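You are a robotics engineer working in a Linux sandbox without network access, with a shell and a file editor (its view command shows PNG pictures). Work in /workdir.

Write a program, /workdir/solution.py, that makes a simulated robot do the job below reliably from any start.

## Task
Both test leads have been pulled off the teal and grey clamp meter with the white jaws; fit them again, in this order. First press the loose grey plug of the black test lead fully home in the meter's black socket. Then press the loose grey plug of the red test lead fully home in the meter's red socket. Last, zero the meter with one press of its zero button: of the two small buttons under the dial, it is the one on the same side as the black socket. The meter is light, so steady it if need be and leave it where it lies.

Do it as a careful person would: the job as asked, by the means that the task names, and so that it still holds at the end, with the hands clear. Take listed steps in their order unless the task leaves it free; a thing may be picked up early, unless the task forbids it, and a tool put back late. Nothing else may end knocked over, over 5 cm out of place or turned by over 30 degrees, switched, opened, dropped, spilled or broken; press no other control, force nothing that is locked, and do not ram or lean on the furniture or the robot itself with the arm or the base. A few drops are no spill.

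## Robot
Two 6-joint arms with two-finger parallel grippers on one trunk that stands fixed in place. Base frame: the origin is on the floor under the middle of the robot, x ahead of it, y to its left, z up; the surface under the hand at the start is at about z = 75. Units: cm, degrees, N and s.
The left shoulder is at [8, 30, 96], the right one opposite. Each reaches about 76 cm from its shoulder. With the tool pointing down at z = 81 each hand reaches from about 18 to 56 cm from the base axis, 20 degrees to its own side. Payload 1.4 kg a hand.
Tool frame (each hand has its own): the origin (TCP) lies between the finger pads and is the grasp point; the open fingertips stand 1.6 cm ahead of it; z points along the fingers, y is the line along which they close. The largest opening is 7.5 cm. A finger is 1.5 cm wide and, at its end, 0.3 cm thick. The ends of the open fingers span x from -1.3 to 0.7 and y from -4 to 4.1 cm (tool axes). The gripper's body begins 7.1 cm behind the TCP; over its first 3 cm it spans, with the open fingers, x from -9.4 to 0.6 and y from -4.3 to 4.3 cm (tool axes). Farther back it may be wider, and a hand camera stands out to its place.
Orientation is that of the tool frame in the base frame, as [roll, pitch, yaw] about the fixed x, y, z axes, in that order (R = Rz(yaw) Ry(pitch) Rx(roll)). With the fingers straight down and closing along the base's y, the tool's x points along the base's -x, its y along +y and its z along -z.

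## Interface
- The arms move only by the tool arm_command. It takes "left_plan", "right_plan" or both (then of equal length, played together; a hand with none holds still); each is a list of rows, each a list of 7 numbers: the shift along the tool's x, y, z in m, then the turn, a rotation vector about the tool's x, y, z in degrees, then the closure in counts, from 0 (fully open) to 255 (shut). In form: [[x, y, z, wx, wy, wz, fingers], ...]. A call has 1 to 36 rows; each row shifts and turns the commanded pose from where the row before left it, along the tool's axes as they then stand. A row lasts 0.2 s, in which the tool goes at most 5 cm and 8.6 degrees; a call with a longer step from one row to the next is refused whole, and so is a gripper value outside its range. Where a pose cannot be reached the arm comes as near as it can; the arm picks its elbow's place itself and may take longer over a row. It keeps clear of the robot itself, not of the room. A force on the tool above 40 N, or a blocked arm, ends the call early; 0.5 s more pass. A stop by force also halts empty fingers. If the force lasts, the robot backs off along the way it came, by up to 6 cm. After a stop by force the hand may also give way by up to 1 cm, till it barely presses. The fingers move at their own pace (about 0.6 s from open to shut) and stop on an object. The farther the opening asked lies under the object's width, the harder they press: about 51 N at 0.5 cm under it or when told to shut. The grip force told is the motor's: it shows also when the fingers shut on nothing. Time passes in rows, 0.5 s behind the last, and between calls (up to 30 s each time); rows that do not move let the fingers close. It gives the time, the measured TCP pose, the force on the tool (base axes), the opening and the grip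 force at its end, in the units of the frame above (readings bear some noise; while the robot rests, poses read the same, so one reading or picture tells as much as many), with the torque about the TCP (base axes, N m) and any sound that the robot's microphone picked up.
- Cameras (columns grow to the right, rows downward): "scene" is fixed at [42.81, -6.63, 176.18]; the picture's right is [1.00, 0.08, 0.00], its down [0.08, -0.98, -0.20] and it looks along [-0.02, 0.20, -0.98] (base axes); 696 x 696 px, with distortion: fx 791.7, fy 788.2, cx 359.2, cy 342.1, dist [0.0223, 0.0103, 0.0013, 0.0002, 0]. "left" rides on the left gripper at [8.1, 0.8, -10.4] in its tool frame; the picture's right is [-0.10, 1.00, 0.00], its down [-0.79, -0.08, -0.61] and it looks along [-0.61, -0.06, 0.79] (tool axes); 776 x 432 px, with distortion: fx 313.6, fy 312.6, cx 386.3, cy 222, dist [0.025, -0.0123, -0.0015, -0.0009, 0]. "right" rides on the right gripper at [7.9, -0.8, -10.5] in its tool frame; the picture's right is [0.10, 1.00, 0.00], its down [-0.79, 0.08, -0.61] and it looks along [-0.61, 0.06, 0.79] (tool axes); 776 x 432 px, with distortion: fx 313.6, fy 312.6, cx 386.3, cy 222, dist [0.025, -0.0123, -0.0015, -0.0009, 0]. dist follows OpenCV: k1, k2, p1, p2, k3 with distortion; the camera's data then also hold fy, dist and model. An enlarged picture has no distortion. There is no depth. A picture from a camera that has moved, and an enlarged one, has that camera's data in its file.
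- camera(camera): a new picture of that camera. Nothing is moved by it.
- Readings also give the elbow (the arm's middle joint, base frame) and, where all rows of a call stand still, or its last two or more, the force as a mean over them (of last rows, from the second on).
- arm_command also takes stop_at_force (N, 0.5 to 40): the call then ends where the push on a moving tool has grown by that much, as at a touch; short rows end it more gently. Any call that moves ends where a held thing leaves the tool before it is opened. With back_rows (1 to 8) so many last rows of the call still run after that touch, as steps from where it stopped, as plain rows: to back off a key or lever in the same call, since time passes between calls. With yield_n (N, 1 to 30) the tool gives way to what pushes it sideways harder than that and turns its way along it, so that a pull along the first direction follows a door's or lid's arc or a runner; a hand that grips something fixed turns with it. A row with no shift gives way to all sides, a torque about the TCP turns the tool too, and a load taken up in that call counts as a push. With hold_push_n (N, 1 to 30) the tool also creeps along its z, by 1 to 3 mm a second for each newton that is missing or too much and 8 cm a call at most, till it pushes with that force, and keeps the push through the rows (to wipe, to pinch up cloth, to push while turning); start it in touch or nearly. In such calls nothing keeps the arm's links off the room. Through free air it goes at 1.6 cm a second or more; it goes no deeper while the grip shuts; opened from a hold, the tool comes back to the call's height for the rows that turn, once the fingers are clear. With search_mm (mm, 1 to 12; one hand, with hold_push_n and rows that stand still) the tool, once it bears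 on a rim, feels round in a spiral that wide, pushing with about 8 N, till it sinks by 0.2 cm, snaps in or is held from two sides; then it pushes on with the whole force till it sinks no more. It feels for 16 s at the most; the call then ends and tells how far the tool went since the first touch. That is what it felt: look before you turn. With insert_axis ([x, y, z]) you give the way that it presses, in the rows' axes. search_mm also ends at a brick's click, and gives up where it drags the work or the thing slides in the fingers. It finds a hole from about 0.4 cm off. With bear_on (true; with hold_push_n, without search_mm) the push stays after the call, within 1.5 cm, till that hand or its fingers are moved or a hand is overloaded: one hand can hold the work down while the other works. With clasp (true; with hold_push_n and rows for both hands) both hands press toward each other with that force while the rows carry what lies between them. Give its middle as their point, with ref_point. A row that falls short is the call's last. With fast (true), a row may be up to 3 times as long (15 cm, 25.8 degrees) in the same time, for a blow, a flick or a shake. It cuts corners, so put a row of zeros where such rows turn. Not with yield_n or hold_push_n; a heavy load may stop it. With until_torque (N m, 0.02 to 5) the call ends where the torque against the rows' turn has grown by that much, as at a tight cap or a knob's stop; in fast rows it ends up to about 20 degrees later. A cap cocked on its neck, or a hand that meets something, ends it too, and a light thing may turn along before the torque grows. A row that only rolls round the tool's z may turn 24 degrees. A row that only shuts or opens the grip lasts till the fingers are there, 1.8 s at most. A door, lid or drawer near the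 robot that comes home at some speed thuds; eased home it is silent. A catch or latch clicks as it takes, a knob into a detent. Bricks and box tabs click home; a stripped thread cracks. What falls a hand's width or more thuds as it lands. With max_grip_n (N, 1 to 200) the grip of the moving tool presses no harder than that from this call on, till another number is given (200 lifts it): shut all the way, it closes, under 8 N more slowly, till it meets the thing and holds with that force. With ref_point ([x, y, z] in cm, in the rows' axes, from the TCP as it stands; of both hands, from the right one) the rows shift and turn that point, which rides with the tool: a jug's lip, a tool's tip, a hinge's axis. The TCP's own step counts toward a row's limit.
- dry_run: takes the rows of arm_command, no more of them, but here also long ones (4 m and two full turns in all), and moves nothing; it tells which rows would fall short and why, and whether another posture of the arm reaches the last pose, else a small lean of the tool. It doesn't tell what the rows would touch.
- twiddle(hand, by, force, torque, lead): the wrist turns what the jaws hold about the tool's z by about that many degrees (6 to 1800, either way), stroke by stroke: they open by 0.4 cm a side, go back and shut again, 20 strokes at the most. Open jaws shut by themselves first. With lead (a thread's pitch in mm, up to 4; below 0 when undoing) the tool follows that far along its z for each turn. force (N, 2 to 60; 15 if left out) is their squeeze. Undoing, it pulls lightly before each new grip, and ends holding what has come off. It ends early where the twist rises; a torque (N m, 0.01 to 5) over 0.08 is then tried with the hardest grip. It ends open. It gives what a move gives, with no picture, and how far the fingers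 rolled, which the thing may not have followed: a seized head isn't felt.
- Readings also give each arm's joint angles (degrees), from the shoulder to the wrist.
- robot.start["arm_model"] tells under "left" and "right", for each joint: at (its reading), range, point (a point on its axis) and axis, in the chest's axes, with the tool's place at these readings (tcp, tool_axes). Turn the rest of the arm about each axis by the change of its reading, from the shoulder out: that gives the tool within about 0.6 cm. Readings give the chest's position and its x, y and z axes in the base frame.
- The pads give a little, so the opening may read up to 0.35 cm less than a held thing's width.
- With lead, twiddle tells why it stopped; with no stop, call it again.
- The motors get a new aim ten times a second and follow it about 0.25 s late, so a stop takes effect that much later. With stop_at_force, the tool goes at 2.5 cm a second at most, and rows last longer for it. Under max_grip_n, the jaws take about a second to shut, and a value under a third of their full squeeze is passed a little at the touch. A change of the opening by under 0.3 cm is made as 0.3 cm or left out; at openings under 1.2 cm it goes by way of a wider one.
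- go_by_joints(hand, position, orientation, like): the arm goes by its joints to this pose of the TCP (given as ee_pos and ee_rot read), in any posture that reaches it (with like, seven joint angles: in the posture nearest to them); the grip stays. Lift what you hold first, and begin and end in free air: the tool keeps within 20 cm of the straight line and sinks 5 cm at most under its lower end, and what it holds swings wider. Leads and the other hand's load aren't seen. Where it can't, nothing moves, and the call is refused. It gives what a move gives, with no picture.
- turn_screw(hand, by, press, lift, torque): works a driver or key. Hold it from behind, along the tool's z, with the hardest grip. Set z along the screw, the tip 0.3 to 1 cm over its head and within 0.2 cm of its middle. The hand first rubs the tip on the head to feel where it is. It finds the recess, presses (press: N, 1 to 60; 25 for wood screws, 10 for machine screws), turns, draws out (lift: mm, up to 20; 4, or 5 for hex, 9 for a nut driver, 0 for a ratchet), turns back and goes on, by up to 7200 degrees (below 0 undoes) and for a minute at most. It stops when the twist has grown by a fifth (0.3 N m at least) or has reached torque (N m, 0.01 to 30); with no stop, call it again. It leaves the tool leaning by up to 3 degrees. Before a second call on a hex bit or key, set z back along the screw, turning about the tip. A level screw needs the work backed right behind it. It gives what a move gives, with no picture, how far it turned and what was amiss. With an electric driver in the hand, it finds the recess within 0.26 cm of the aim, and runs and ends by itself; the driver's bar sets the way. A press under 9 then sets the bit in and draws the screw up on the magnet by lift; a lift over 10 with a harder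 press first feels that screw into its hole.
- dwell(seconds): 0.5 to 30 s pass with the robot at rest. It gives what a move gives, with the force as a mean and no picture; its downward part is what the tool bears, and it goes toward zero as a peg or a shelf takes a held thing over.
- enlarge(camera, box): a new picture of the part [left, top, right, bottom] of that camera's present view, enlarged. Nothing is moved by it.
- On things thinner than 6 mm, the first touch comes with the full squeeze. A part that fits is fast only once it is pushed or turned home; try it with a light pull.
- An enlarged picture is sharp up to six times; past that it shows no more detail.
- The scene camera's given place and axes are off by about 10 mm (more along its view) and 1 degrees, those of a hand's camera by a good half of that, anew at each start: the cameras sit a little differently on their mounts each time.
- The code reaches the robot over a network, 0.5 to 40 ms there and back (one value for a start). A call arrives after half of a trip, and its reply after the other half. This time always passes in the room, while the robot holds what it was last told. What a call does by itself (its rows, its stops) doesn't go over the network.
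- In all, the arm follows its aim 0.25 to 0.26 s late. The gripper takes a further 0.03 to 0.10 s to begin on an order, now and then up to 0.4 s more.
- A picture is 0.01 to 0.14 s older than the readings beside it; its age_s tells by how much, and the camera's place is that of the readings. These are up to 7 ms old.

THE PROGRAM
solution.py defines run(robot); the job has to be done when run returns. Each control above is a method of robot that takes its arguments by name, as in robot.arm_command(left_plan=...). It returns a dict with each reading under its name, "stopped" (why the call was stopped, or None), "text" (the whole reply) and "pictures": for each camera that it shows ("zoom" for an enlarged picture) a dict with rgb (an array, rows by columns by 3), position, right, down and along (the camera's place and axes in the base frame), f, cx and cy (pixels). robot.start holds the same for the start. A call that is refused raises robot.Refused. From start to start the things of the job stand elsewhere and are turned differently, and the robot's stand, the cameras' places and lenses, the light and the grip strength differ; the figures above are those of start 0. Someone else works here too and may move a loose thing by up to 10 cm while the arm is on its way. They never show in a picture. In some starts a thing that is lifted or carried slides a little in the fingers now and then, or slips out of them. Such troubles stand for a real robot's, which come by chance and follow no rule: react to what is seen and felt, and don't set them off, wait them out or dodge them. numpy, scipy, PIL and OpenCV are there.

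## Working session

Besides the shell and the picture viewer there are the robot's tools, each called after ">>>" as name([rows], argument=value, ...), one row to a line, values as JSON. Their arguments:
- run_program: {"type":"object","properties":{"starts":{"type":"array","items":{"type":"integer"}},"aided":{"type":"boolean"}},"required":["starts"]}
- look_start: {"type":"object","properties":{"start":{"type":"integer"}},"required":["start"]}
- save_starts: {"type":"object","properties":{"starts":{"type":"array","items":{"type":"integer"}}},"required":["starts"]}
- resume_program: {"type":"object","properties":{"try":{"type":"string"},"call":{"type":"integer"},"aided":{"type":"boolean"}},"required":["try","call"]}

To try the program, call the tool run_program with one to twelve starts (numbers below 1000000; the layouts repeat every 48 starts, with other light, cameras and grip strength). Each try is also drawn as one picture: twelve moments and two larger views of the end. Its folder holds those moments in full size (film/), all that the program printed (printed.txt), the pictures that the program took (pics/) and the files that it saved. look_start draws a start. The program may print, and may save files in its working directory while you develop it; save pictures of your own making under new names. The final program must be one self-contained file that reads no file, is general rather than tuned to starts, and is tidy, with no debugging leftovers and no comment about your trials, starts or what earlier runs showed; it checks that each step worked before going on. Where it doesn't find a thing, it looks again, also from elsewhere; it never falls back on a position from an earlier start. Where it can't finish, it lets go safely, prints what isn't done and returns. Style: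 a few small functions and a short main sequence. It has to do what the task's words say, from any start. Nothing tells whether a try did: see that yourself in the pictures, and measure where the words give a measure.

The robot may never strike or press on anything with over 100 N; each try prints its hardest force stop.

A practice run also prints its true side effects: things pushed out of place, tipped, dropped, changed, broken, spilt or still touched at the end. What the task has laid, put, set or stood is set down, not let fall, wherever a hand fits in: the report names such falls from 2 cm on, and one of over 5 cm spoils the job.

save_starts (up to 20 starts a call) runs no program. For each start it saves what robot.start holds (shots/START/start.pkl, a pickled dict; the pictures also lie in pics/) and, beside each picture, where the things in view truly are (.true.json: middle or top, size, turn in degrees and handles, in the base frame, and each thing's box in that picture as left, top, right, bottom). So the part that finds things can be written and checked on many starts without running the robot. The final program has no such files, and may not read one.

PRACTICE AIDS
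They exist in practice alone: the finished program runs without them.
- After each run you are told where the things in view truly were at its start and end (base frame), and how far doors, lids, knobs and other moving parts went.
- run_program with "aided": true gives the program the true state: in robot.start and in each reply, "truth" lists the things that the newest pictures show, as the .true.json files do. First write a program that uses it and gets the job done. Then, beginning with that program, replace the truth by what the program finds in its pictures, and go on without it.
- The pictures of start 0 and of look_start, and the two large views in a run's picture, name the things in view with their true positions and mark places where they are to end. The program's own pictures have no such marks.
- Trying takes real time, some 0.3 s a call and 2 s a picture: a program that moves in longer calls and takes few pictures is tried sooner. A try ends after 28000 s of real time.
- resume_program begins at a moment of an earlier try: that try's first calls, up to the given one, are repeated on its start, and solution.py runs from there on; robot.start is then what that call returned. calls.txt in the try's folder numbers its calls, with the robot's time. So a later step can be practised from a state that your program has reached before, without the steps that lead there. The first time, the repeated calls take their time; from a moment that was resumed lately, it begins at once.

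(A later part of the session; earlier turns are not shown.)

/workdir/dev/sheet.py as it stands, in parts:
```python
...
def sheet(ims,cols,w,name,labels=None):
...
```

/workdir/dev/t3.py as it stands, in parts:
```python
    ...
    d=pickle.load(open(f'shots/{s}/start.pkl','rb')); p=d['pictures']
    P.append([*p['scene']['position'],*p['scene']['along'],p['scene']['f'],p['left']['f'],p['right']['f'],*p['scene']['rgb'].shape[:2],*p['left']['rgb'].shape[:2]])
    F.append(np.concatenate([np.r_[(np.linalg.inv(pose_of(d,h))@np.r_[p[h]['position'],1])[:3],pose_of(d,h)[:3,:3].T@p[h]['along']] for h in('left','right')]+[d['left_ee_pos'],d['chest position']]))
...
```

```bash
cd /workdir; cat > dev/p1_geom.py <<'E'
import cv2
import numpy as np
from scipy.optimize import least_squares
from scipy.spatial.transform import Rotation

X, Y, Z = np.eye(3)


# ---------------------------------------------------------------- geometry (cm, degrees)

def unit(v):
    return v / np.linalg.norm(v, axis=-1, keepdims=True)


def turn(vector):
    return Rotation.from_rotvec(vector, degrees=True).as_matrix()


def turn_of(R):
    return Rotation.from_matrix(R).as_rotvec(degrees=True)


def frame(origin=(0, 0, 0), R=np.eye(3)):
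    T = np.eye(4)
    T[:3, :3], T[:3, 3] = R, origin
    return T


def apply(T, points):
    return np.asarray(points, float) @ T[:3, :3].T + T[:3, 3]


def shifted(T, by):
    return frame(T[:3, 3] + by, T[:3, :3])


def angle(a, b):
    return np.degrees(np.arccos(np.clip(unit(a) @ unit(b), -1, 1)))


def bearing(v):
    return np.degrees(np.arctan2(v[1], v[0]))


def ramp(value, zero, one):
    return np.clip((value - zero) / (one - zero), 0, 1)


inv = np.linalg.inv

E
cat > dev/p2_shapes.py <<'E'

# ---------------------------------------------------------------- shapes, as sets of convex parts

def rings(profile, axis=Z, origin=(0, 0, 0)):
    """A turned part from (place along the axis, radius) pairs."""
    a = np.linspace(0, 2 * np.pi, 32, endpoint=False)[:, None]
    circle = np.cos(a) * Y + np.sin(a) * np.cross(axis, Y)
    return np.vstack([origin + s * axis + r * circle for s, r in profile])


def slab(x0, x1, y0, y1, heights):
    return np.array([(x, y, z) for x in (x0, x1) for y in (y0, y1) for z in heights])


def plug_parts(H, tail_z, L1, L2, rb=0.55, rc=0.40, ch=0.2, r0=0.5, r1=0.5, r2=0.42, r3=0.3, st=0.15, cb=0.05, ct=0.03):
    """Origin under the barrel, z up the barrel, x along the tail."""
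    up = tail_z * Z
    return {"barrel": rings([(0, rb - cb), (cb, rb), (H - ch, rb), (H - ct, rc)]),
            "neck": rings([(0, r0), (L1, r1), (L1 + st, r2)], X, up),
            "tail": rings([(L1 + st, r2), (L2, r3)], X, up),
            "cap": rings([(H - ct, rc), (H, rc)]),
            "pin": rings([(-1.0, 0.2), (0, 0.2)]),
            "lead": rings([(L2, 0.18), (L2 + 0.7, 0.18)], X, up)}


PLUGS = {"black": plug_parts(2.9, 2.25, 1.7, 3.4), "red": plug_parts(1.6, 0.95, 2.2, 4.3)}


def meter_parts(sy=1.1, sr=0.55, sh=0.01, bx=3.45, by=1.1, bw=0.35, bl=0.8, bh=0.2, dx=6.45, dr=1.65, dh=0.8, dt=1.5,
                p0=-1.3, w0=2.17, p1=4.0, w1=2.47, w2=2.6, l0=9.85, l1=12.9, lw=2.38, lh=0.03, s0=10.2, s1=12.6, sw=2.05, so=0.0):
    """Origin on the face between the sockets, x toward the jaws, z out of the face."""
    return {"black": rings([(0, sr), (sh, sr)], Z, (0, sy + so, 0)),
            "red": rings([(0, sr), (sh, sr)], Z, (0, -sy + so, 0)),
            "zero": slab(bx - bw, bx + bw, by - bl, by + bl, (0, bh)),
            "hold": slab(bx - bw, bx + bw, -by - bl, -by + bl, (0, bh)),
            "dial": rings([(0, dr), (dh, dt)], Z, (dx, 0, 0)),
            "bezel": slab(l0, l1, -lw, lw, (0, lh)),
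            "screen": slab(s0, s1, -sw, sw, (lh,)),
            "panel": np.array([(x, s * w, 0) for x, w in ((p0, w0), (p1, w1), (13.5, w2)) for s in (-1, 1)])}


METER = meter_parts()


def finger_parts(gap, z0=1.6, xf=0.5, xr=-0.55, t0=0.3, zk=-0.3, tk=0.6, xk=0.55, sweep=1.1, t2=1.7, x2=0.6, wedge=0.03):
    """Both fingers in the tool frame: the slim end of each, and its thick root."""
    def section(side, z, front, thick):
        pad, rear = gap / 2 + wedge * (z0 - z), xr - sweep * (z0 - z)
        return [(front, side * pad, z), (front, side * (pad + thick), z), (rear, side * pad, z), (rear, side * (pad + 0.3), z)]
    parts = {}
    for side in (-1, 1):
        kink = section(side, zk, xk, tk)
        parts["end", side] = np.array(section(side, z0, xf, t0) + kink)
        parts["root", side] = np.array(kink + section(side, -3.0, x2, t2))
    return parts

E
cat > dev/p3_vision.py <<'E'

# ---------------------------------------------------------------- pictures

def wood_pixels(log):
    warm, green = log[..., 0] - log[..., 2], log[..., 1] - (log[..., 0] + log[..., 2]) / 2
    return (warm > 0.12) & (warm < 0.75) & (abs(green) < 0.12) & (log[..., 1] > 4.3), warm, green


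def colour_cast(picture):
    """Gains that give the bench's wood the same hue in every camera."""
    wood, warm, green = wood_pixels(np.log(picture["rgb"] + 8.0))
    warm, green = np.median(warm[wood]) - 0.29, np.median(green[wood]) - 0.02
    return np.exp([-warm / 2, -green, warm / 2])


class View:
    """An enlarged picture, colour-balanced, with its pinhole camera."""

    def __init__(self, picture, cast, offset=0):
        self.axes = np.array([picture["right"], picture["down"], picture["along"]])
        self.position = picture["position"] + offset
        self.f, self.centre = picture["f"], np.array([picture["cx"], picture["cy"]])
        rgb = cv2.GaussianBlur(((picture["rgb"] + 8.0) * cast).astype(np.float32), (0, 0), 0.8)
        wood = wood_pixels(np.log(rgb[::3, ::3]))[0]
        self.rgb = rgb / (np.median(rgb[::3, ::3, 1][wood]) if wood.mean() > 0.05 else 170)
        self.size = np.array(rgb.shape[1::-1])
        self.hidden = []

    def project(self, points):
        p = (points - self.position) @ self.axes.T
        return self.f * p[..., :2] / np.maximum(p[..., 2:], 0.5) + self.centre

    def scale(self, point):
        """Pixels per cm at a point."""
        return self.f / max((point - self.position) @ self.axes[2], 0.5)

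    def ray(self, pixel):
        return np.append((pixel - self.centre) / self.f, 1) @ self.axes

    def sample(self, pixels):
        pixels = pixels.astype(np.float32)
        return cv2.remap(self.rgb, pixels[..., 0], pixels[..., 1], cv2.INTER_LINEAR, borderMode=cv2.BORDER_REPLICATE)

    def hull(self, pose, part):
        """Outline of a convex part: its vertex numbers and their pixels."""
        pixels = self.project(apply(pose, part))
        order = cv2.convexHull(pixels.astype(np.float32), returnPoints=False)[:, 0]
        return order, pixels[order]


def colours(rgb):
    """How much each pixel looks grey, red, dark and teal, from 0 to 1."""
    r, g, b = np.moveaxis(np.log(rgb), -1, 0)
    warm, green = r - b, g - (r + b) / 2
    plain = ramp(warm, 0.12, 0.0) * ramp(warm, -0.75, -0.55) * ramp(abs(green), 0.16, 0.10)
    return {"grey": plain * ramp(g, -1.25, -0.9),
            "red": ramp(r - g, 0.25, 0.45),
            "black": ramp(np.maximum(r, g), -0.55, -0.95) * ramp(g - r, 0.55, 0.35),
            "teal": ramp(g - r, 0.3, 0.55) * ramp(b - g, 0.4, 0.25)}


def outside(polygon, pixels):
    """Signed distance of pixels from a convex polygon, positive outside."""
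    edges = np.roll(polygon, -1, 0) - polygon
    normals = edges[:, ::-1] * [1, -1] / (np.linalg.norm(edges, axis=1)[:, None] + 1e-9)
    return (pixels @ normals.T - (polygon * normals).sum(1)).max(1)


def outline(view, pose, parts, name, step, covers=()):
    """Samples along the visible outline of one part: model points and outward normals in the picture."""
    order, polygon = view.hull(pose, parts[name])
    edges = np.roll(polygon, -1, 0) - polygon
    lengths = np.linalg.norm(edges, axis=1)
    ends = np.cumsum(lengths)
    scale = view.scale(apply(pose, parts[name].mean(0)))
    along = np.arange(step * scale / 2, ends[-1], step * scale)[:2000]
    k = np.searchsorted(ends, along)
    share = (1 - (ends[k] - along) / lengths[k])[:, None]
    points = parts[name][order[k]] * (1 - share) + parts[name][np.roll(order, -1)[k]] * share
    pixels = view.project(apply(pose, points))
    seen = ((pixels > 4) & (pixels < view.size - 5)).all(1)
    for cover in covers:
        seen &= outside(view.hull(pose, parts[cover])[1], pixels) > 0.02 * scale
    for cover in view.hidden:
        seen &= outside(cover, pixels) > 0.06 * scale
    TRACE.append((name, order[k][seen], np.roll(order, -1)[k][seen], share[seen]))
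    return points[seen], (edges[k][:, ::-1] * [1, -1] / lengths[k, None])[seen]


TRACE = []


def find_edges(view, pixels, normals, reach, rate):
    """Along each normal, the offset of the best edge within reach, and how good it is."""
    offsets = np.arange(-np.ceil(reach) - 4, np.ceil(reach) + 5)
    strip = view.sample(pixels[:, None] + offsets[:, None] * normals[:, None])
    inner, outer = strip[:, :-6], strip[:, 6:]
    slope = np.linalg.norm(strip[:, 4:-2] - strip[:, 2:-4], axis=-1)
    peak = np.zeros(slope.shape, bool)
    peak[:, 1:-1] = (slope[:, 1:-1] >= slope[:, :-2]) & (slope[:, 1:-1] > slope[:, 2:])
    worth = peak * rate(inner, outer) * slope / (slope + 0.12)
    k = (worth * np.exp(-0.5 * (offsets[3:-3] / reach) ** 2)).argmax(1).clip(1, slope.shape[1] - 2)
    rows = np.arange(len(k))
    before, at, after = slope[rows, k - 1], slope[rows, k], slope[rows, k + 1]
    return offsets[3:-3][k] + np.clip((after - before) / (4 * at - 2 * before - 2 * after + 1e-6), -0.5, 0.5), worth[rows, k]


def match(view, pose, model, reach):
    """Model outline points, their normals, the edges found for them and the weights of these."""
    found = []
    for points, normals, rate in model(view, pose):
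        if len(points):
            pixels = view.project(apply(pose, points))
            offsets, worth = find_edges(view, pixels, normals, reach, rate)
            found.append((points, normals, pixels + offsets[:, None] * normals, ramp(worth, 0.05, 0.3)))
    return [np.concatenate(column) for column in zip(*found)] if found else None


def fit(view, pose, model, reaches, slack=(3, 3, 3, 30, 30, 30), prior=None):
    """Pull a model onto the picture's edges; gives the pose, the share of its outline found, and the count."""
    prior = pose if prior is None else prior
    scale = view.scale(pose[:3, 3])
    for reach in reaches:
        reach = max(reach * scale, 2.5)
        found = match(view, pose, model, reach)
        if found is None or found[3].sum() < 8:
            return pose, 0.0, 0
        points, normals, edges, weights = found

        def moved(step):
            return pose @ frame(step[:3], turn(step[3:]))

        def misses(T):
            return ((view.project(apply(T, points)) - edges) * normals).sum(1)

        def residuals(step):
            T = moved(step)
            drift = inv(prior) @ T
            miss = misses(T) / max(reach / 5, 0.6)
            return np.concatenate([np.sqrt(weights * np.log1p(miss ** 2)) * np.sign(miss),
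                                   np.append(drift[:3, 3], turn_of(drift[:3, :3])) / slack])

        pose = moved(least_squares(residuals, np.zeros(6), method="lm", x_scale=[1, 1, 1, 20, 20, 20], max_nfev=60).x)
    good = weights * (abs(misses(pose)) < max(1.2, 0.02 * scale))
    return pose, good.mean(), good.sum()


def contrast(channels, sign):
    """Rates edges that get brighter (sign 1) or darker (sign -1) toward the outside."""
    def rate(inner, outer):
        return ramp(sign * np.log(outer[..., channels].mean(-1) / inner[..., channels].mean(-1)), 0.05, 0.3)
    return rate


def plug_model(colour, pin=False):
    parts, body = PLUGS[colour], ("barrel", "neck", "tail")

    def body_edge(inner, outer):
        return colours(inner)["grey"] * (1 - 0.5 * colours(outer)["grey"])

    def cap_edge(inner, outer):
        return contrast([1], 1)(inner, outer) * (1 - 0.7 * colours(inner)["grey"] * colours(outer)["grey"] * ramp(inner[..., 1], 0.5, 0.8))

    def model(view, pose):
        for name in body:
            yield *outline(view, pose, parts, name, 0.07, [n for n in parts if n != name and (pin or n != "pin")]), body_edge
        if angle(pose[:3, 2], view.position - apply(pose, parts["cap"].mean(0))) < 82:
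            yield *outline(view, pose, parts, "cap", 0.06), cap_edge
    return model


def meter_model(view, pose):
    def on_panel(inner, outer):
        return contrast([1, 2], 1)(inner, outer) * colours(outer)["grey"]

    def panel_edge(inner, outer):
        return colours(inner)["grey"] * contrast([0], -1)(inner, outer) * ramp(np.log(outer[..., 1] / outer[..., 0]), 0.1, 0.3)

    for name in ("black", "red", "zero", "hold"):
        yield *outline(view, pose, METER, name, 0.08, ["dial"]), on_panel
    yield *outline(view, pose, METER, "dial", 0.3), on_panel
    yield *outline(view, pose, METER, "bezel", 0.3, ["dial"]), on_panel
    yield *outline(view, pose, METER, "screen", 0.3, ["dial"]), contrast([1], -1)
    points, normals = outline(view, pose, METER, "panel", 0.15, ["dial", "zero", "hold"])
    keep = (points[:, 0] < 9.5) & ((points[:, 0] > -0.9) | (abs(points[:, 1]) < 1.8))
    TRACE[-1] = (TRACE[-1][0], *[c[keep] for c in TRACE[-1][1:]])
    yield points[keep], normals[keep], panel_edge


def finger_model(gap):
    parts = finger_parts(gap)

    def edge(inner, outer):
        return contrast([0], 1)(inner, outer) * ramp(inner.max(-1), 0.75, 0.55)

    def model(view, pose):
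        for name in parts:
            points, normals = outline(view, pose, parts, name, 0.06, [n for n in parts if n != name])
            keep = points[:, 2] > -1.6
            TRACE[-1] = (TRACE[-1][0], *[c[keep] for c in TRACE[-1][1:]])
            yield points[keep], normals[keep], edge
    return model


def stencil(view, pose, parts, names, k, half, grow=0):
    """Mask of some parts, k times the picture's scale, centred on the pose's origin."""
    mask = np.zeros((2 * half + 1, 2 * half + 1), np.uint8)
    for name in names:
        polygon = (view.hull(pose, parts[name])[1] - view.project(pose[:3, 3])) * k + half
        cv2.fillConvexPoly(mask, np.round(polygon * 16).astype(np.int32), 1, shift=4)
    return cv2.dilate(mask, np.ones((3, 3), np.uint8), iterations=grow).astype(np.float32)


def spread(mask, least=1):
    return mask / max(mask.sum(), least)


def plug_pattern(colour):
    parts = PLUGS[colour]

    def pattern(view, pose, k):
        def mask(names, grow=0):
            return stencil(view, pose, parts, names, k, 44, grow)
        cap = mask(["cap"]) * (angle(pose[:3, 2], view.position - pose[:3, 3]) < 82)
        body = mask(["barrel", "neck", "tail"]) * (1 - cap)
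        around = mask(["barrel", "neck", "tail"], 3) * (1 - mask(parts))
        lead = mask(["lead"]) * (1 - body)
        return {"grey": spread(body) - spread(around), colour: 0.3 * spread(cap, 12) + 0.3 * spread(lead, 8) - 0.5 * spread(body)}
    return pattern, 8.0


def meter_pattern():
    parts = dict(METER, case=slab(-2.2, 12, -3, 3, (0,)))

    def pattern(view, pose, k):
        def mask(*names):
            return stencil(view, pose, parts, names, k, 75)
        dark = mask("black", "zero", "hold", "dial")
        face = mask("panel") * (1 - dark) * (1 - mask("red", "bezel"))
        return {"grey": 0.4 * spread(face) - 0.2 * spread(dark), "teal": 0.4 * spread(mask("case") * (1 - mask("panel"))) - 0.4 * spread(face),
                "red": 0.3 * spread(mask("red")) - 0.3 * spread(face), "black": 0.15 * spread(mask("black")) + 0.15 * spread(mask("dial")) - 0.3 * spread(face)}
    return pattern, 5.0


def search(view, poses, pattern, density, radius, count):
    """Slide the pattern of each pose over the picture, within radius; gives the best (score, pose) pairs."""
    k = density / view.scale(poses[0][:3, 3])
    planes = colours(view.rgb)
    for plane in planes.values():
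        for polygon in view.hidden:
            cv2.fillConvexPoly(plane, np.round(polygon).astype(np.int32), 0)
    planes = {name: cv2.resize(plane, None, fx=k, fy=k, interpolation=cv2.INTER_AREA) for name, plane in planes.items()}
    found = []
    for pose in poses:
        kernels = pattern(view, pose, k)
        pad, reach = len(kernels["grey"]) // 2, int(radius * density)
        corner = np.round((view.project(pose[:3, 3]) + 0.5) * k - 0.5) - reach
        window = np.float32([[1, 0, pad - corner[0]], [0, 1, pad - corner[1]]])
        area = cv2.warpAffine(np.dstack([planes[name] for name in kernels]), window, (2 * (reach + pad) + 1,) * 2)
        _, score, _, spot = cv2.minMaxLoc(cv2.matchTemplate(area, np.dstack(list(kernels.values())).astype(np.float32), cv2.TM_CCORR))
        ray = view.ray((corner + spot + 0.5) / k - 0.5)
        found.append((score, frame(view.position + ray * (pose[2, 3] - view.position[2]) / min(ray[2], -0.05), pose[:3, :3])))
    return sorted(found, key=lambda f: -f[0])[:count]

E
cat > dev/dbg.py <<'E'
import pickle,json,time,sys,glob
for n in ('p1_geom','p2_shapes','p3_vision','sheet'): exec(open(f'/workdir/dev/{n}.py').read())
np.set_printoptions(precision=2, suppress=True, linewidth=170)
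def load(p):
    j=json.load(open(p+'.json')); j={k:(np.array(v) if isinstance(v,list) else v) for k,v in j.items()}; j['rgb']=cv2.imread(p+'.png')[...,::-1].copy(); return j
def undist(p):
    K=np.array([[p['f'],0,p['cx']],[0,p['fy'],p['cy']],[0,0,1]]); K2=K.copy(); K2[1,1]=p['f']
    q=dict(p); q['rgb']=cv2.undistort(p['rgb'],K,np.array(p['dist']),None,K2); return q
def pose_of(r,hand): return frame(r[hand+'_ee_pos'],Rotation.from_euler('xyz',r[hand+'_ee_rot'],degrees=True).as_matrix())
def draw(view,pose,model,im=None,reach=3):
    if im is None: im=np.ascontiguousarray(np.clip(view.rgb[...,::-1]*165,0,255).astype(np.uint8))
    f=match(view,pose,model,reach)
    if f is None: return im
    P,N,E,W=f; uv=view.project(apply(pose,P)); m=abs(((uv-E)*N).sum(1))
    for p,w,e in zip(uv,W,m): cv2.circle(im,(int(p[0]*16),int(p[1]*16)),18,(0,255,0) if w>.5 and e<1.3 else (0,0,255),-1,cv2.LINE_AA,4)
    return im
def attitudes(yaws,rolls,pitches): return [turn(y*Z)@turn(p*Y)@turn(r*X) for y in yaws for r in rolls for p in pitches]
E
cat > dev/t4.py <<'E'
exec(open('dev/dbg.py').read())
L=pickle.load(open('runs/005_start0/log.pkl','rb'))
cast=colour_cast(load('runs/005_start0/pics/000_left'))
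ims=[];keep=[]
for l in L:
    if l['tag'] not in PLUGS: continue
    c=l['tag']; v=View(l['pic'],cast); P=np.array({'black':[38.5,14.5,75],'red':[39.5,7,75]}[c])
    t0=time.time()
    cand=search(v,[frame(P,R) for R in attitudes(range(0,360,15),(-20,0,20),(0,))],*plug_pattern(c),4,4); t1=time.time()
    res=[fit(v,p,plug_model(c),(0.4,0.3,0.2,0.1,0.05,0.03)) for s,p in cand]
    b=max(res,key=lambda r:r[2]); print(c,[round(s,2) for s,p in cand],[round(r[1],2) for r in res],b[0][:3,3],b[0][:3,2],round(bearing(b[0][:3,0])),round(t1-t0,2),round(time.time()-t1,2))
    ims.append(draw(v,b[0],plug_model(c))); keep.append((c,v,b[0],b[1]))
sheet(ims,3,560,'a')
E
python3 dev/t4.py
```

```text
black [0.89, 0.82, 0.8, 0.6] [np.float32(0.64), np.float32(0.64), np.float32(0.64), np.float32(0.42)] [37.96 13.15 74.45] [-0.03  0.11  0.99] 29 0.24 0.37
black [0.97, 0.87, 0.85, 0.77] [np.float32(0.69), np.float32(0.69), np.float32(0.69), np.float32(0.7)] [38.63 13.57 74.91] [-0.06  0.13  0.99] 27 0.23 0.26
black [1.02, 0.93, 0.92, 0.71] [np.float32(0.73), np.float32(0.72), np.float32(0.72), np.float32(0.15)] [37.32 12.68 74.31] [0.02 0.19 0.98] 29 0.25 0.46
black [0.98, 0.88, 0.87, 0.85] [np.float32(0.7), np.float32(0.7), np.float32(0.5), np.float32(0.69)] [38.27 12.76 75.57] [-0.11  0.1   0.99] 29 0.23 0.38
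black [0.99, 0.99, 0.81, 0.79] [np.float32(0.78), np.float32(0.78), np.float32(0.78), np.float32(0.78)] [38.1  12.31 75.39] [0.02 0.12 0.99] 31 0.25 0.38
black [0.82, 0.8, 0.77, 0.71] [np.float32(0.89), np.float32(0.89), np.float32(0.89), np.float32(0.89)] [38.22 11.98 74.91] [-0.05  0.09  0.99] 31 0.27 0.29
red [1.16, 1.09, 0.95, 0.86] [np.float32(0.84), np.float32(0.83), np.float32(0.83), np.float32(0.28)] [38.25  5.41 76.19] [0.14 0.55 0.82] 55 0.25 0.43
red [1.08, 1.08, 1.0, 0.86] [np.float32(0.59), np.float32(0.6), np.float32(0.59), np.float32(0.2)] [38.97  5.36 75.28] [-0.06  0.29  0.96] 57 0.26 0.47
red [1.06, 0.98, 0.96, 0.94] [np.float32(0.78), np.float32(0.78), np.float32(0.78), np.float32(0.13)] [39.9   3.76 76.39] [-0.03  0.43  0.9 ] 55 0.26 0.43
red [0.37, 0.36, 0.35, 0.34] [0.0, 0.0, np.float32(0.17), np.float32(0.06)] [38.71  9.72 77.43] [ 0.27 -0.23  0.93] -162 0.24 0.37
red [1.04, 1.02, 0.91, 0.71] [np.float32(0.91), np.float32(0.91), np.float32(0.91), np.float32(0.2)] [38.77  4.41 75.68] [-0.04  0.3   0.95] 58 0.24 0.46
red [0.95, 0.85, 0.85, 0.79] [np.float32(0.86), np.float32(0.86), np.float32(0.86), np.float32(0.86)] [38.56  4.08 75.15] [-0.07  0.24  0.97] 58 0.26 0.38
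```

View /workdir/viz/a.png

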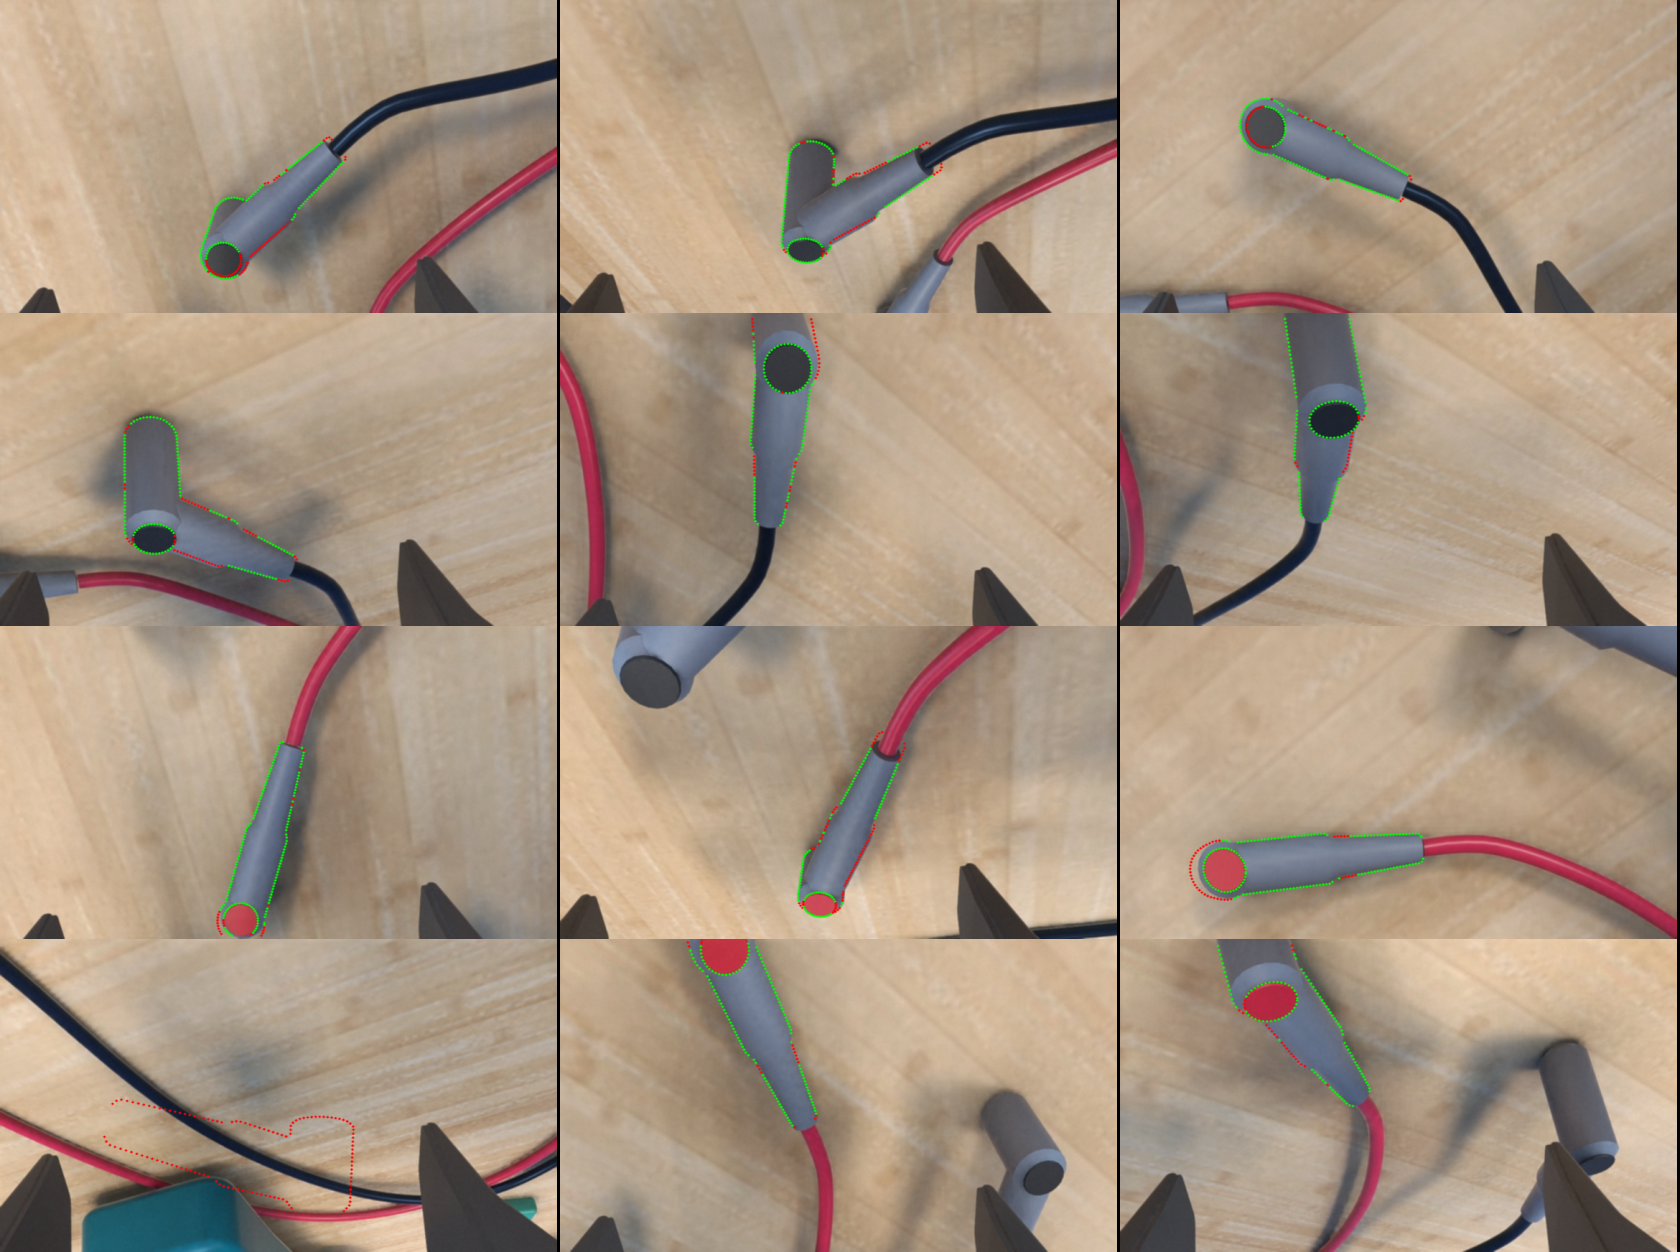

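```bash
cd /workdir; python3 - <<'E'
import re
s=open('dev/p2_shapes.py').read()
a=s.index('def plug_parts'); b=s.index('PLUGS =')
s=s[:a]+'''def plug_parts(H, tail_z, L1, L2, rb=0.55, rc=0.40, ch=0.2, r0=0.5, r1=0.5, r2=0.42, r3=0.3, st=0.15, cb=0.05, ct=0.03, droop=0.0, pl=1.0, pr=0.2):
    """Origin under the barrel, z up the barrel, x along the tail."""
    up, axis = tail_z * Z, turn(droop * Y) @ X
    return {"barrel": rings([(0, rb - cb), (cb, rb), (H - ch, rb), (H - ct, rc)]),
            "neck": rings([(0, r0), (L1, r1), (L1 + st, r2)], axis, up),
            "tail": rings([(L1 + st, r2), (L2, r3)], axis, up),
            "cap": rings([(H - ct, rc), (H, rc)]),
            "pin": rings([(-pl, pr), (0, pr)]),
            "lead": rings([(L2, 0.18), (L2 + 0.7, 0.18)], axis, up)}


'''+s[b:]
open('dev/p2_shapes.py','w').write(s)
E
cat >> dev/dbg.py <<'E'
def bundle(items,params,free,make,model_of,install,reaches=(5,4,3,2.5,2.5),dof=6,prior=None,sig=None):
    """items: [view,pose,key]; make(params,key)->parts; install(params) sets globals"""
    from scipy.sparse import lil_matrix
    p0=dict(params)
    for reach in reaches:
        install(params); D=[]
        for v,pose,key in items:
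            TRACE.clear(); f=match(v,pose,model_of(key),reach); D.append((f,list(TRACE)))
        def res(x,raw=False):
            p=dict(params); p.update(zip(free,x[:len(free)])); out=[]; cache={}
            for i,((v,pose,key),(f,tr)) in enumerate(zip(items,D)):
                if key not in cache: cache[key]=make(p,key)
                parts=cache[key]; s=np.zeros(6); s[:dof]=x[len(free)+dof*i:len(free)+dof*i+dof]
                P=np.vstack([parts[n][a]*(1-w)+parts[n][b]*w for n,a,b,w in tr])
                m=((v.project(apply(pose@frame(s[:3],turn(s[3:]*10)),P))-f[2])*f[1]).sum(1)
                out.append(m[f[3]>.5] if raw else np.sqrt(f[3]*np.log1p((m/max(reach/4,.5))**2))*np.sign(m))
            if not raw: out.append([(p[k]-p0[k])/(sig or {}).get(k,0.3) for k in free])
            return np.concatenate(out)
        x0=np.r_[[params[k] for k in free],np.zeros(dof*len(items))]
        r=least_squares(res,x0,method='lm',max_nfev=15*len(x0))
        x=r.x; e=res(x,True); params.update(zip(free,map(float,x[:len(free)])))
        for i,it in enumerate(items):
            s=np.zeros(6); s[:dof]=x[len(free)+dof*i:len(free)+dof*i+dof]; it[1]=it[1]@frame(s[:3],turn(s[3:]*10))
    install(params)
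    sd=np.sqrt(np.diag(np.linalg.pinv(r.jac.T@r.jac)))[:len(free)]
    print('median miss',np.median(abs(e)),{k:(round(params[k],3),round(float(s),3)) for k,s in zip(free,sd)})
    return params
E
cat > dev/t5.py <<'E'
exec(open('dev/dbg.py').read())
L=pickle.load(open('runs/005_start0/log.pkl','rb'))
cast=colour_cast(load('runs/005_start0/pics/000_left'))
items=[]
for l in L:
    if l['tag'] not in PLUGS: continue
    c=l['tag']; v=View(l['pic'],cast); P=np.array({'black':[38.5,14.5,75],'red':[39.5,7,75]}[c])
    cand=search(v,[frame(P,R) for R in attitudes(range(0,360,15),(-20,0,20),(0,))],*plug_pattern(c),4,2)
    b=max([fit(v,p,plug_model(c),(0.4,0.3,0.2,0.1,0.05,0.03)) for s,p in cand],key=lambda r:r[2])
    if b[1]>.5: items.append([v,b[0],c])
params=dict(rb=0.55,rc=.4,ch=.2,r0=.5,r1=.5,r2=.42,r3=.3,st=.15,cb=.05,ct=.03)
for c,vals in (('black',(2.9,2.25,1.7,3.4,0)),('red',(1.6,.95,2.2,4.3,0))):
    params.update({c+k:v for k,v in zip(('H','tail_z','L1','L2','droop'),vals)})
def make(p,c): return plug_parts(**{k.replace(c,''):v for k,v in p.items() if k.startswith(c) or not k.startswith(('black','red'))})
def install(p):
    for c in ('black','red'): PLUGS[c]=make(p,c)
bundle(items,params,[k for k in params if k!='rb'],make,plug_model,install,(8,6,5,4,3,2.5,2.5),sig=dict(blackdroop=10,reddroop=10))
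for v,p,c in items: print(c,p[:3,3],p[:3,2],round(bearing(p[:3,0])),fit(v,p,plug_model(c),(0.03,))[1:])
E
time python3 dev/t5.py
```

```text
median miss 0.12633948278239 {'rc': (0.416, 0.001), 'ch': (0.229, 0.006), 'r0': (0.514, 0.002), 'r1': (0.512, 0.001), 'r2': (0.394, 0.002), 'r3': (0.295, 0.001), 'st': (0.218, 0.014), 'cb': (0.123, 0.135), 'ct': (0.023, 0.004), 'blackH': (2.826, 0.135), 'blacktail_z': (2.303, 0.135), 'blackL1': (1.613, 0.007), 'blackL2': (3.24, 0.008), 'blackdroop': (-0.25, 0.217), 'redH': (1.514, 0.135), 'redtail_z': (0.984, 0.135), 'redL1': (2.066, 0.009), 'redL2': (4.105, 0.012), 'reddroop': (-0.627, 0.345)}
black [38.05 13.33 74.84] [-0.04  0.1   0.99] 30 (np.float32(0.9793266), np.float32(163.54755))
black [38.72 13.88 75.11] [-0.07  0.09  0.99] 31 (np.float32(0.9523478), np.float32(156.18504))
black [37.46 12.9  74.38] [-0.03  0.11  0.99] 30 (np.float32(0.957371), np.float32(161.7957))
black [38.1  12.86 75.68] [-0.07  0.08  0.99] 30 (np.float32(0.9303672), np.float32(169.32683))
black [38.45 12.49 74.97] [-0.05  0.09  0.99] 30 (np.float32(0.96723), np.float32(155.72403))
black [38.22 11.98 74.96] [-0.05  0.1   0.99] 30 (np.float32(0.986014), np.float32(141.0))
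red [38.45  5.51 75.24] [-0.07  0.23  0.97] 59 (np.float32(0.8947616), np.float32(158.3728))
red [39.12  5.95 75.62] [-0.1   0.22  0.97] 59 (np.float32(0.93054116), np.float32(133.99792))
red [40.1   3.84 75.85] [-0.13  0.28  0.95] 58 (np.float32(1.0), np.float32(190.0))
red [38.96  4.59 75.26] [-0.08  0.21  0.97] 59 (np.float32(1.0), np.float32(142.0))
red [38.53  4.09 75.23] [-0.05  0.24  0.97] 59 (np.float32(0.99235463), np.float32(129.99846))
real	0m18.157s
user	0m18.166s
sys	0m0.272s
```

```bash
cd /workdir; python3 - <<'E'
s=open('dev/p2_shapes.py').read()
s=s.replace("rb=0.55, rc=0.40, ch=0.2, r0=0.5, r1=0.5, r2=0.42, r3=0.3, st=0.15, cb=0.05, ct=0.03","rb=0.55, rc=0.416, ch=0.229, r0=0.513, r1=0.513, r2=0.394, r3=0.295, st=0.218, cb=0.2, ct=0.023")
s=s.replace('plug_parts(2.9, 2.25, 1.7, 3.4), "red": plug_parts(1.6, 0.95, 2.2, 4.3)','plug_parts(2.903, 2.38, 1.613, 3.24), "red": plug_parts(1.591, 1.061, 2.066, 4.105)')
open('dev/p2_shapes.py','w').write(s)
E
cat > dev/t6.py <<'E'
exec(open('dev/dbg.py').read())
L=pickle.load(open('runs/005_start0/log.pkl','rb'))
cast=colour_cast(load('runs/005_start0/pics/000_left'))
items=[];ims=[]
off=np.eye(4)
for l in L[:4]:
    v=View(l['pic'],cast); T=pose_of(l['r'],'left'); g=l['r']['left_finger_gap']
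    p,q,n=fit(v,T@off,finger_model(g),(0.8,0.5,0.3,0.2,0.1),slack=(1,1,1,.3,.3,.3),prior=T); off=inv(T)@p
    print(g,off[:3,3],turn_of(off[:3,:3]),q,n); items.append([v,T,g])
fp=finger_parts
params=dict(tx=off[0,3],ty=off[1,3],tz=off[2,3],rx=0,ry=0,rz=0,xr=-.55,t0=.3,zk=-.3,tk=.6,xk=.55,sweep=1.1,t2=1.7,x2=.6,wedge=.03)
def make(p,g):
    T=frame([p['tx'],p['ty'],p['tz']],turn([p['rx'],p['ry'],p['rz']]))
    return {k:apply(T,v) for k,v in fp(g,**{k:v for k,v in p.items() if k not in('tx','ty','tz','rx','ry','rz')}).items()}
def install(p):
    global finger_parts
    finger_parts=lambda g,p=dict(p):make(p,g)
bundle(items,params,list(params),make,finger_model,install,(12,8,6,5,4,3,2.5,2.5),dof=0,sig=dict(tx=1,ty=1,tz=1,xk=.03,x2=.05))
sheet([draw(v,T,finger_model(g)) for v,T,g in items],2,776,'a')
E
time python3 dev/t6.py
```

```text
7.5 [ 0.93 -0.4   0.27] [0.   0.03 0.17] 0.48913044 135.0
4.61 [ 0.9 -0.4  0.3] [-0.02  0.11  0.36] 0.53207546 141.0
2.5 [ 0.72 -0.39  0.19] [-0.47  0.49  0.68] 0.67045456 118.0
1.2 [ 0.95 -0.35 -0.32] [-0.75  0.7   0.2 ] 0.5816994 89.0
median miss 0.5686664506838195 {'tx': (0.958, 0.007), 'ty': (-0.38, 0.001), 'tz': (0.306, 0.005), 'rx': (0.309, 0.022), 'ry': (0.03, 0.244), 'rz': (0.448, 0.02), 'xr': (-0.778, 0.012), 't0': (0.288, 0.004), 'zk': (-1.114, 0.016), 'tk': (0.726, 0.004), 'xk': (0.515, 0.013), 'sweep': (0.783, 0.009), 't2': (1.392, 0.019), 'x2': (0.608, 0.026), 'wedge': (0.015, 0.001)}
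real	0m2.422s
user	0m2.419s
sys	0m0.132s
```

View /workdir/viz/a.png

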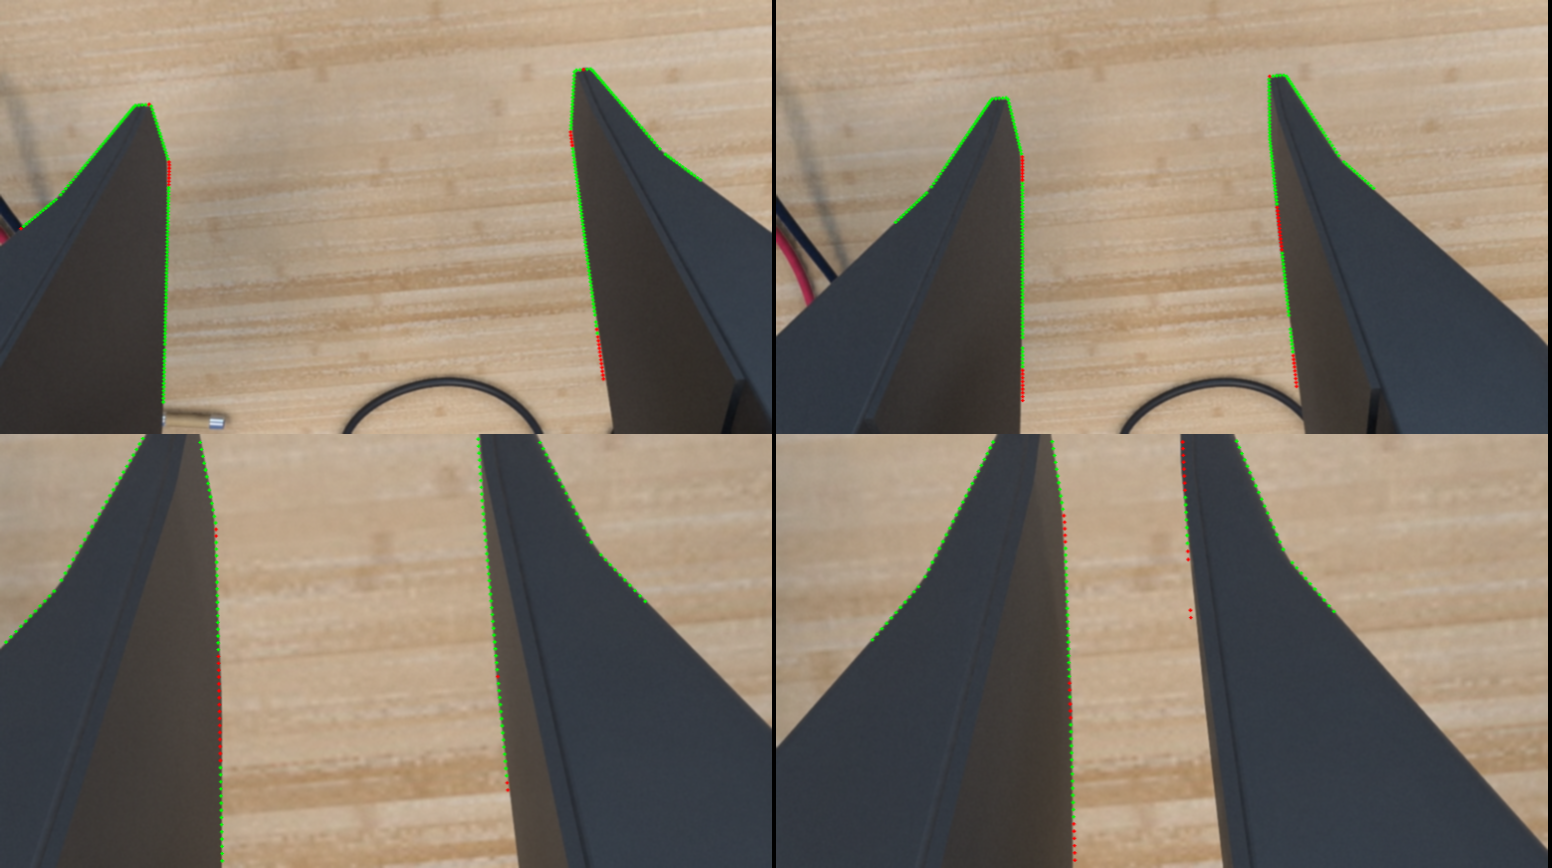

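```bash
cd /workdir; sed -i 's/xr=-0.55, t0=0.3, zk=-0.3, tk=0.6, xk=0.55, sweep=1.1, t2=1.7, x2=0.6, wedge=0.03/xr=-0.76, t0=0.288, zk=-1.114, tk=0.726, xk=0.515, sweep=0.79, t2=1.392, x2=0.6, wedge=0.015/' dev/p2_shapes.py
cat > dev/t7.py <<'E'
exec(open('dev/dbg.py').read())
A={'left':[],'right':[]}
for s in range(48):
    d=pickle.load(open(f'shots/{s}/start.pkl','rb'))
    for h in A:
        p=undist(d['pictures'][h]); v=View(p,colour_cast(p)); T=pose_of(d,h)
        r=[fit(v,T@frame(o),finger_model(7.5),(1.0,0.8,0.5,0.3,0.2,0.1,0.1),slack=(1,1,1,.3,.3,.3),prior=T) for o in ([0,0,0],[.8,0,0])]
        p,q,n=max(r,key=lambda r:r[2]); off=inv(T)@p
        A[h].append([*off[:3,3],*turn_of(off[:3,:3]),q])
for h in A:
    a=np.array(A[h]); g=a[a[:,-1]>0.75]; print(h,len(g),g.mean(0),g.std(0),abs(g).max(0), np.sort(a[:,-1])[[0,5,24]])
# meter in the scene pictures
out=[];t0=time.time()
for s in range(48):
    d=pickle.load(open(f'shots/{s}/start.pkl','rb')); p=undist(d['pictures']['scene']); v=View(p,colour_cast(p))
    t={x['name']:x for x in json.load(open(f'shots/{s}/pics/000_scene.true.json'))['things']}
    c=search(v,[frame([48,3,78.1],R) for R in attitudes(range(0,360,6),(0,),(0,))],*meter_pattern(),35,60)
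    P=c[0][1]; z=apply(P,[3.45,1.1,0]); other=max([x for x,p in c if np.linalg.norm(p[:3,3]-P[:3,3])>3 or angle(p[:3,0],P[:3,0])>30])
    out.append([c[0][0],other,*(z-t['meter zero button']['centre'])[:2],(bearing(P[:3,0])-t['clamp meter']['yaw']-90+180)%360-180])
out=np.array(out); print(out.min(0),out.max(0),out.std(0),(time.time()-t0)/48)
E
time python3 dev/t7.py
```

```text
left 48 [ 0.18 -0.02 -0.13  0.06 -0.   -0.04  0.97] [0.51 0.33 0.64 0.3  0.27 0.29 0.04] [1.31 0.8  1.52 0.71 0.88 0.74 1.  ] [0.84 0.93 1.  ]
right 35 [ 0.2  -0.01 -0.24  0.17  0.03  0.02  0.83] [0.51 0.38 0.58 0.25 0.25 0.28 0.05] [1.19 0.85 1.31 0.65 0.54 0.8  0.94] [0.58 0.67 0.79]
[ 0.56  0.39 -2.61 -2.68 -4.  ] [0.92 0.57 3.51 2.41 5.  ] [0.08 0.04 1.25 1.17 2.04] 2.3419374376535416
real	2m13.743s
user	2m16.491s
sys	0m3.338s
```

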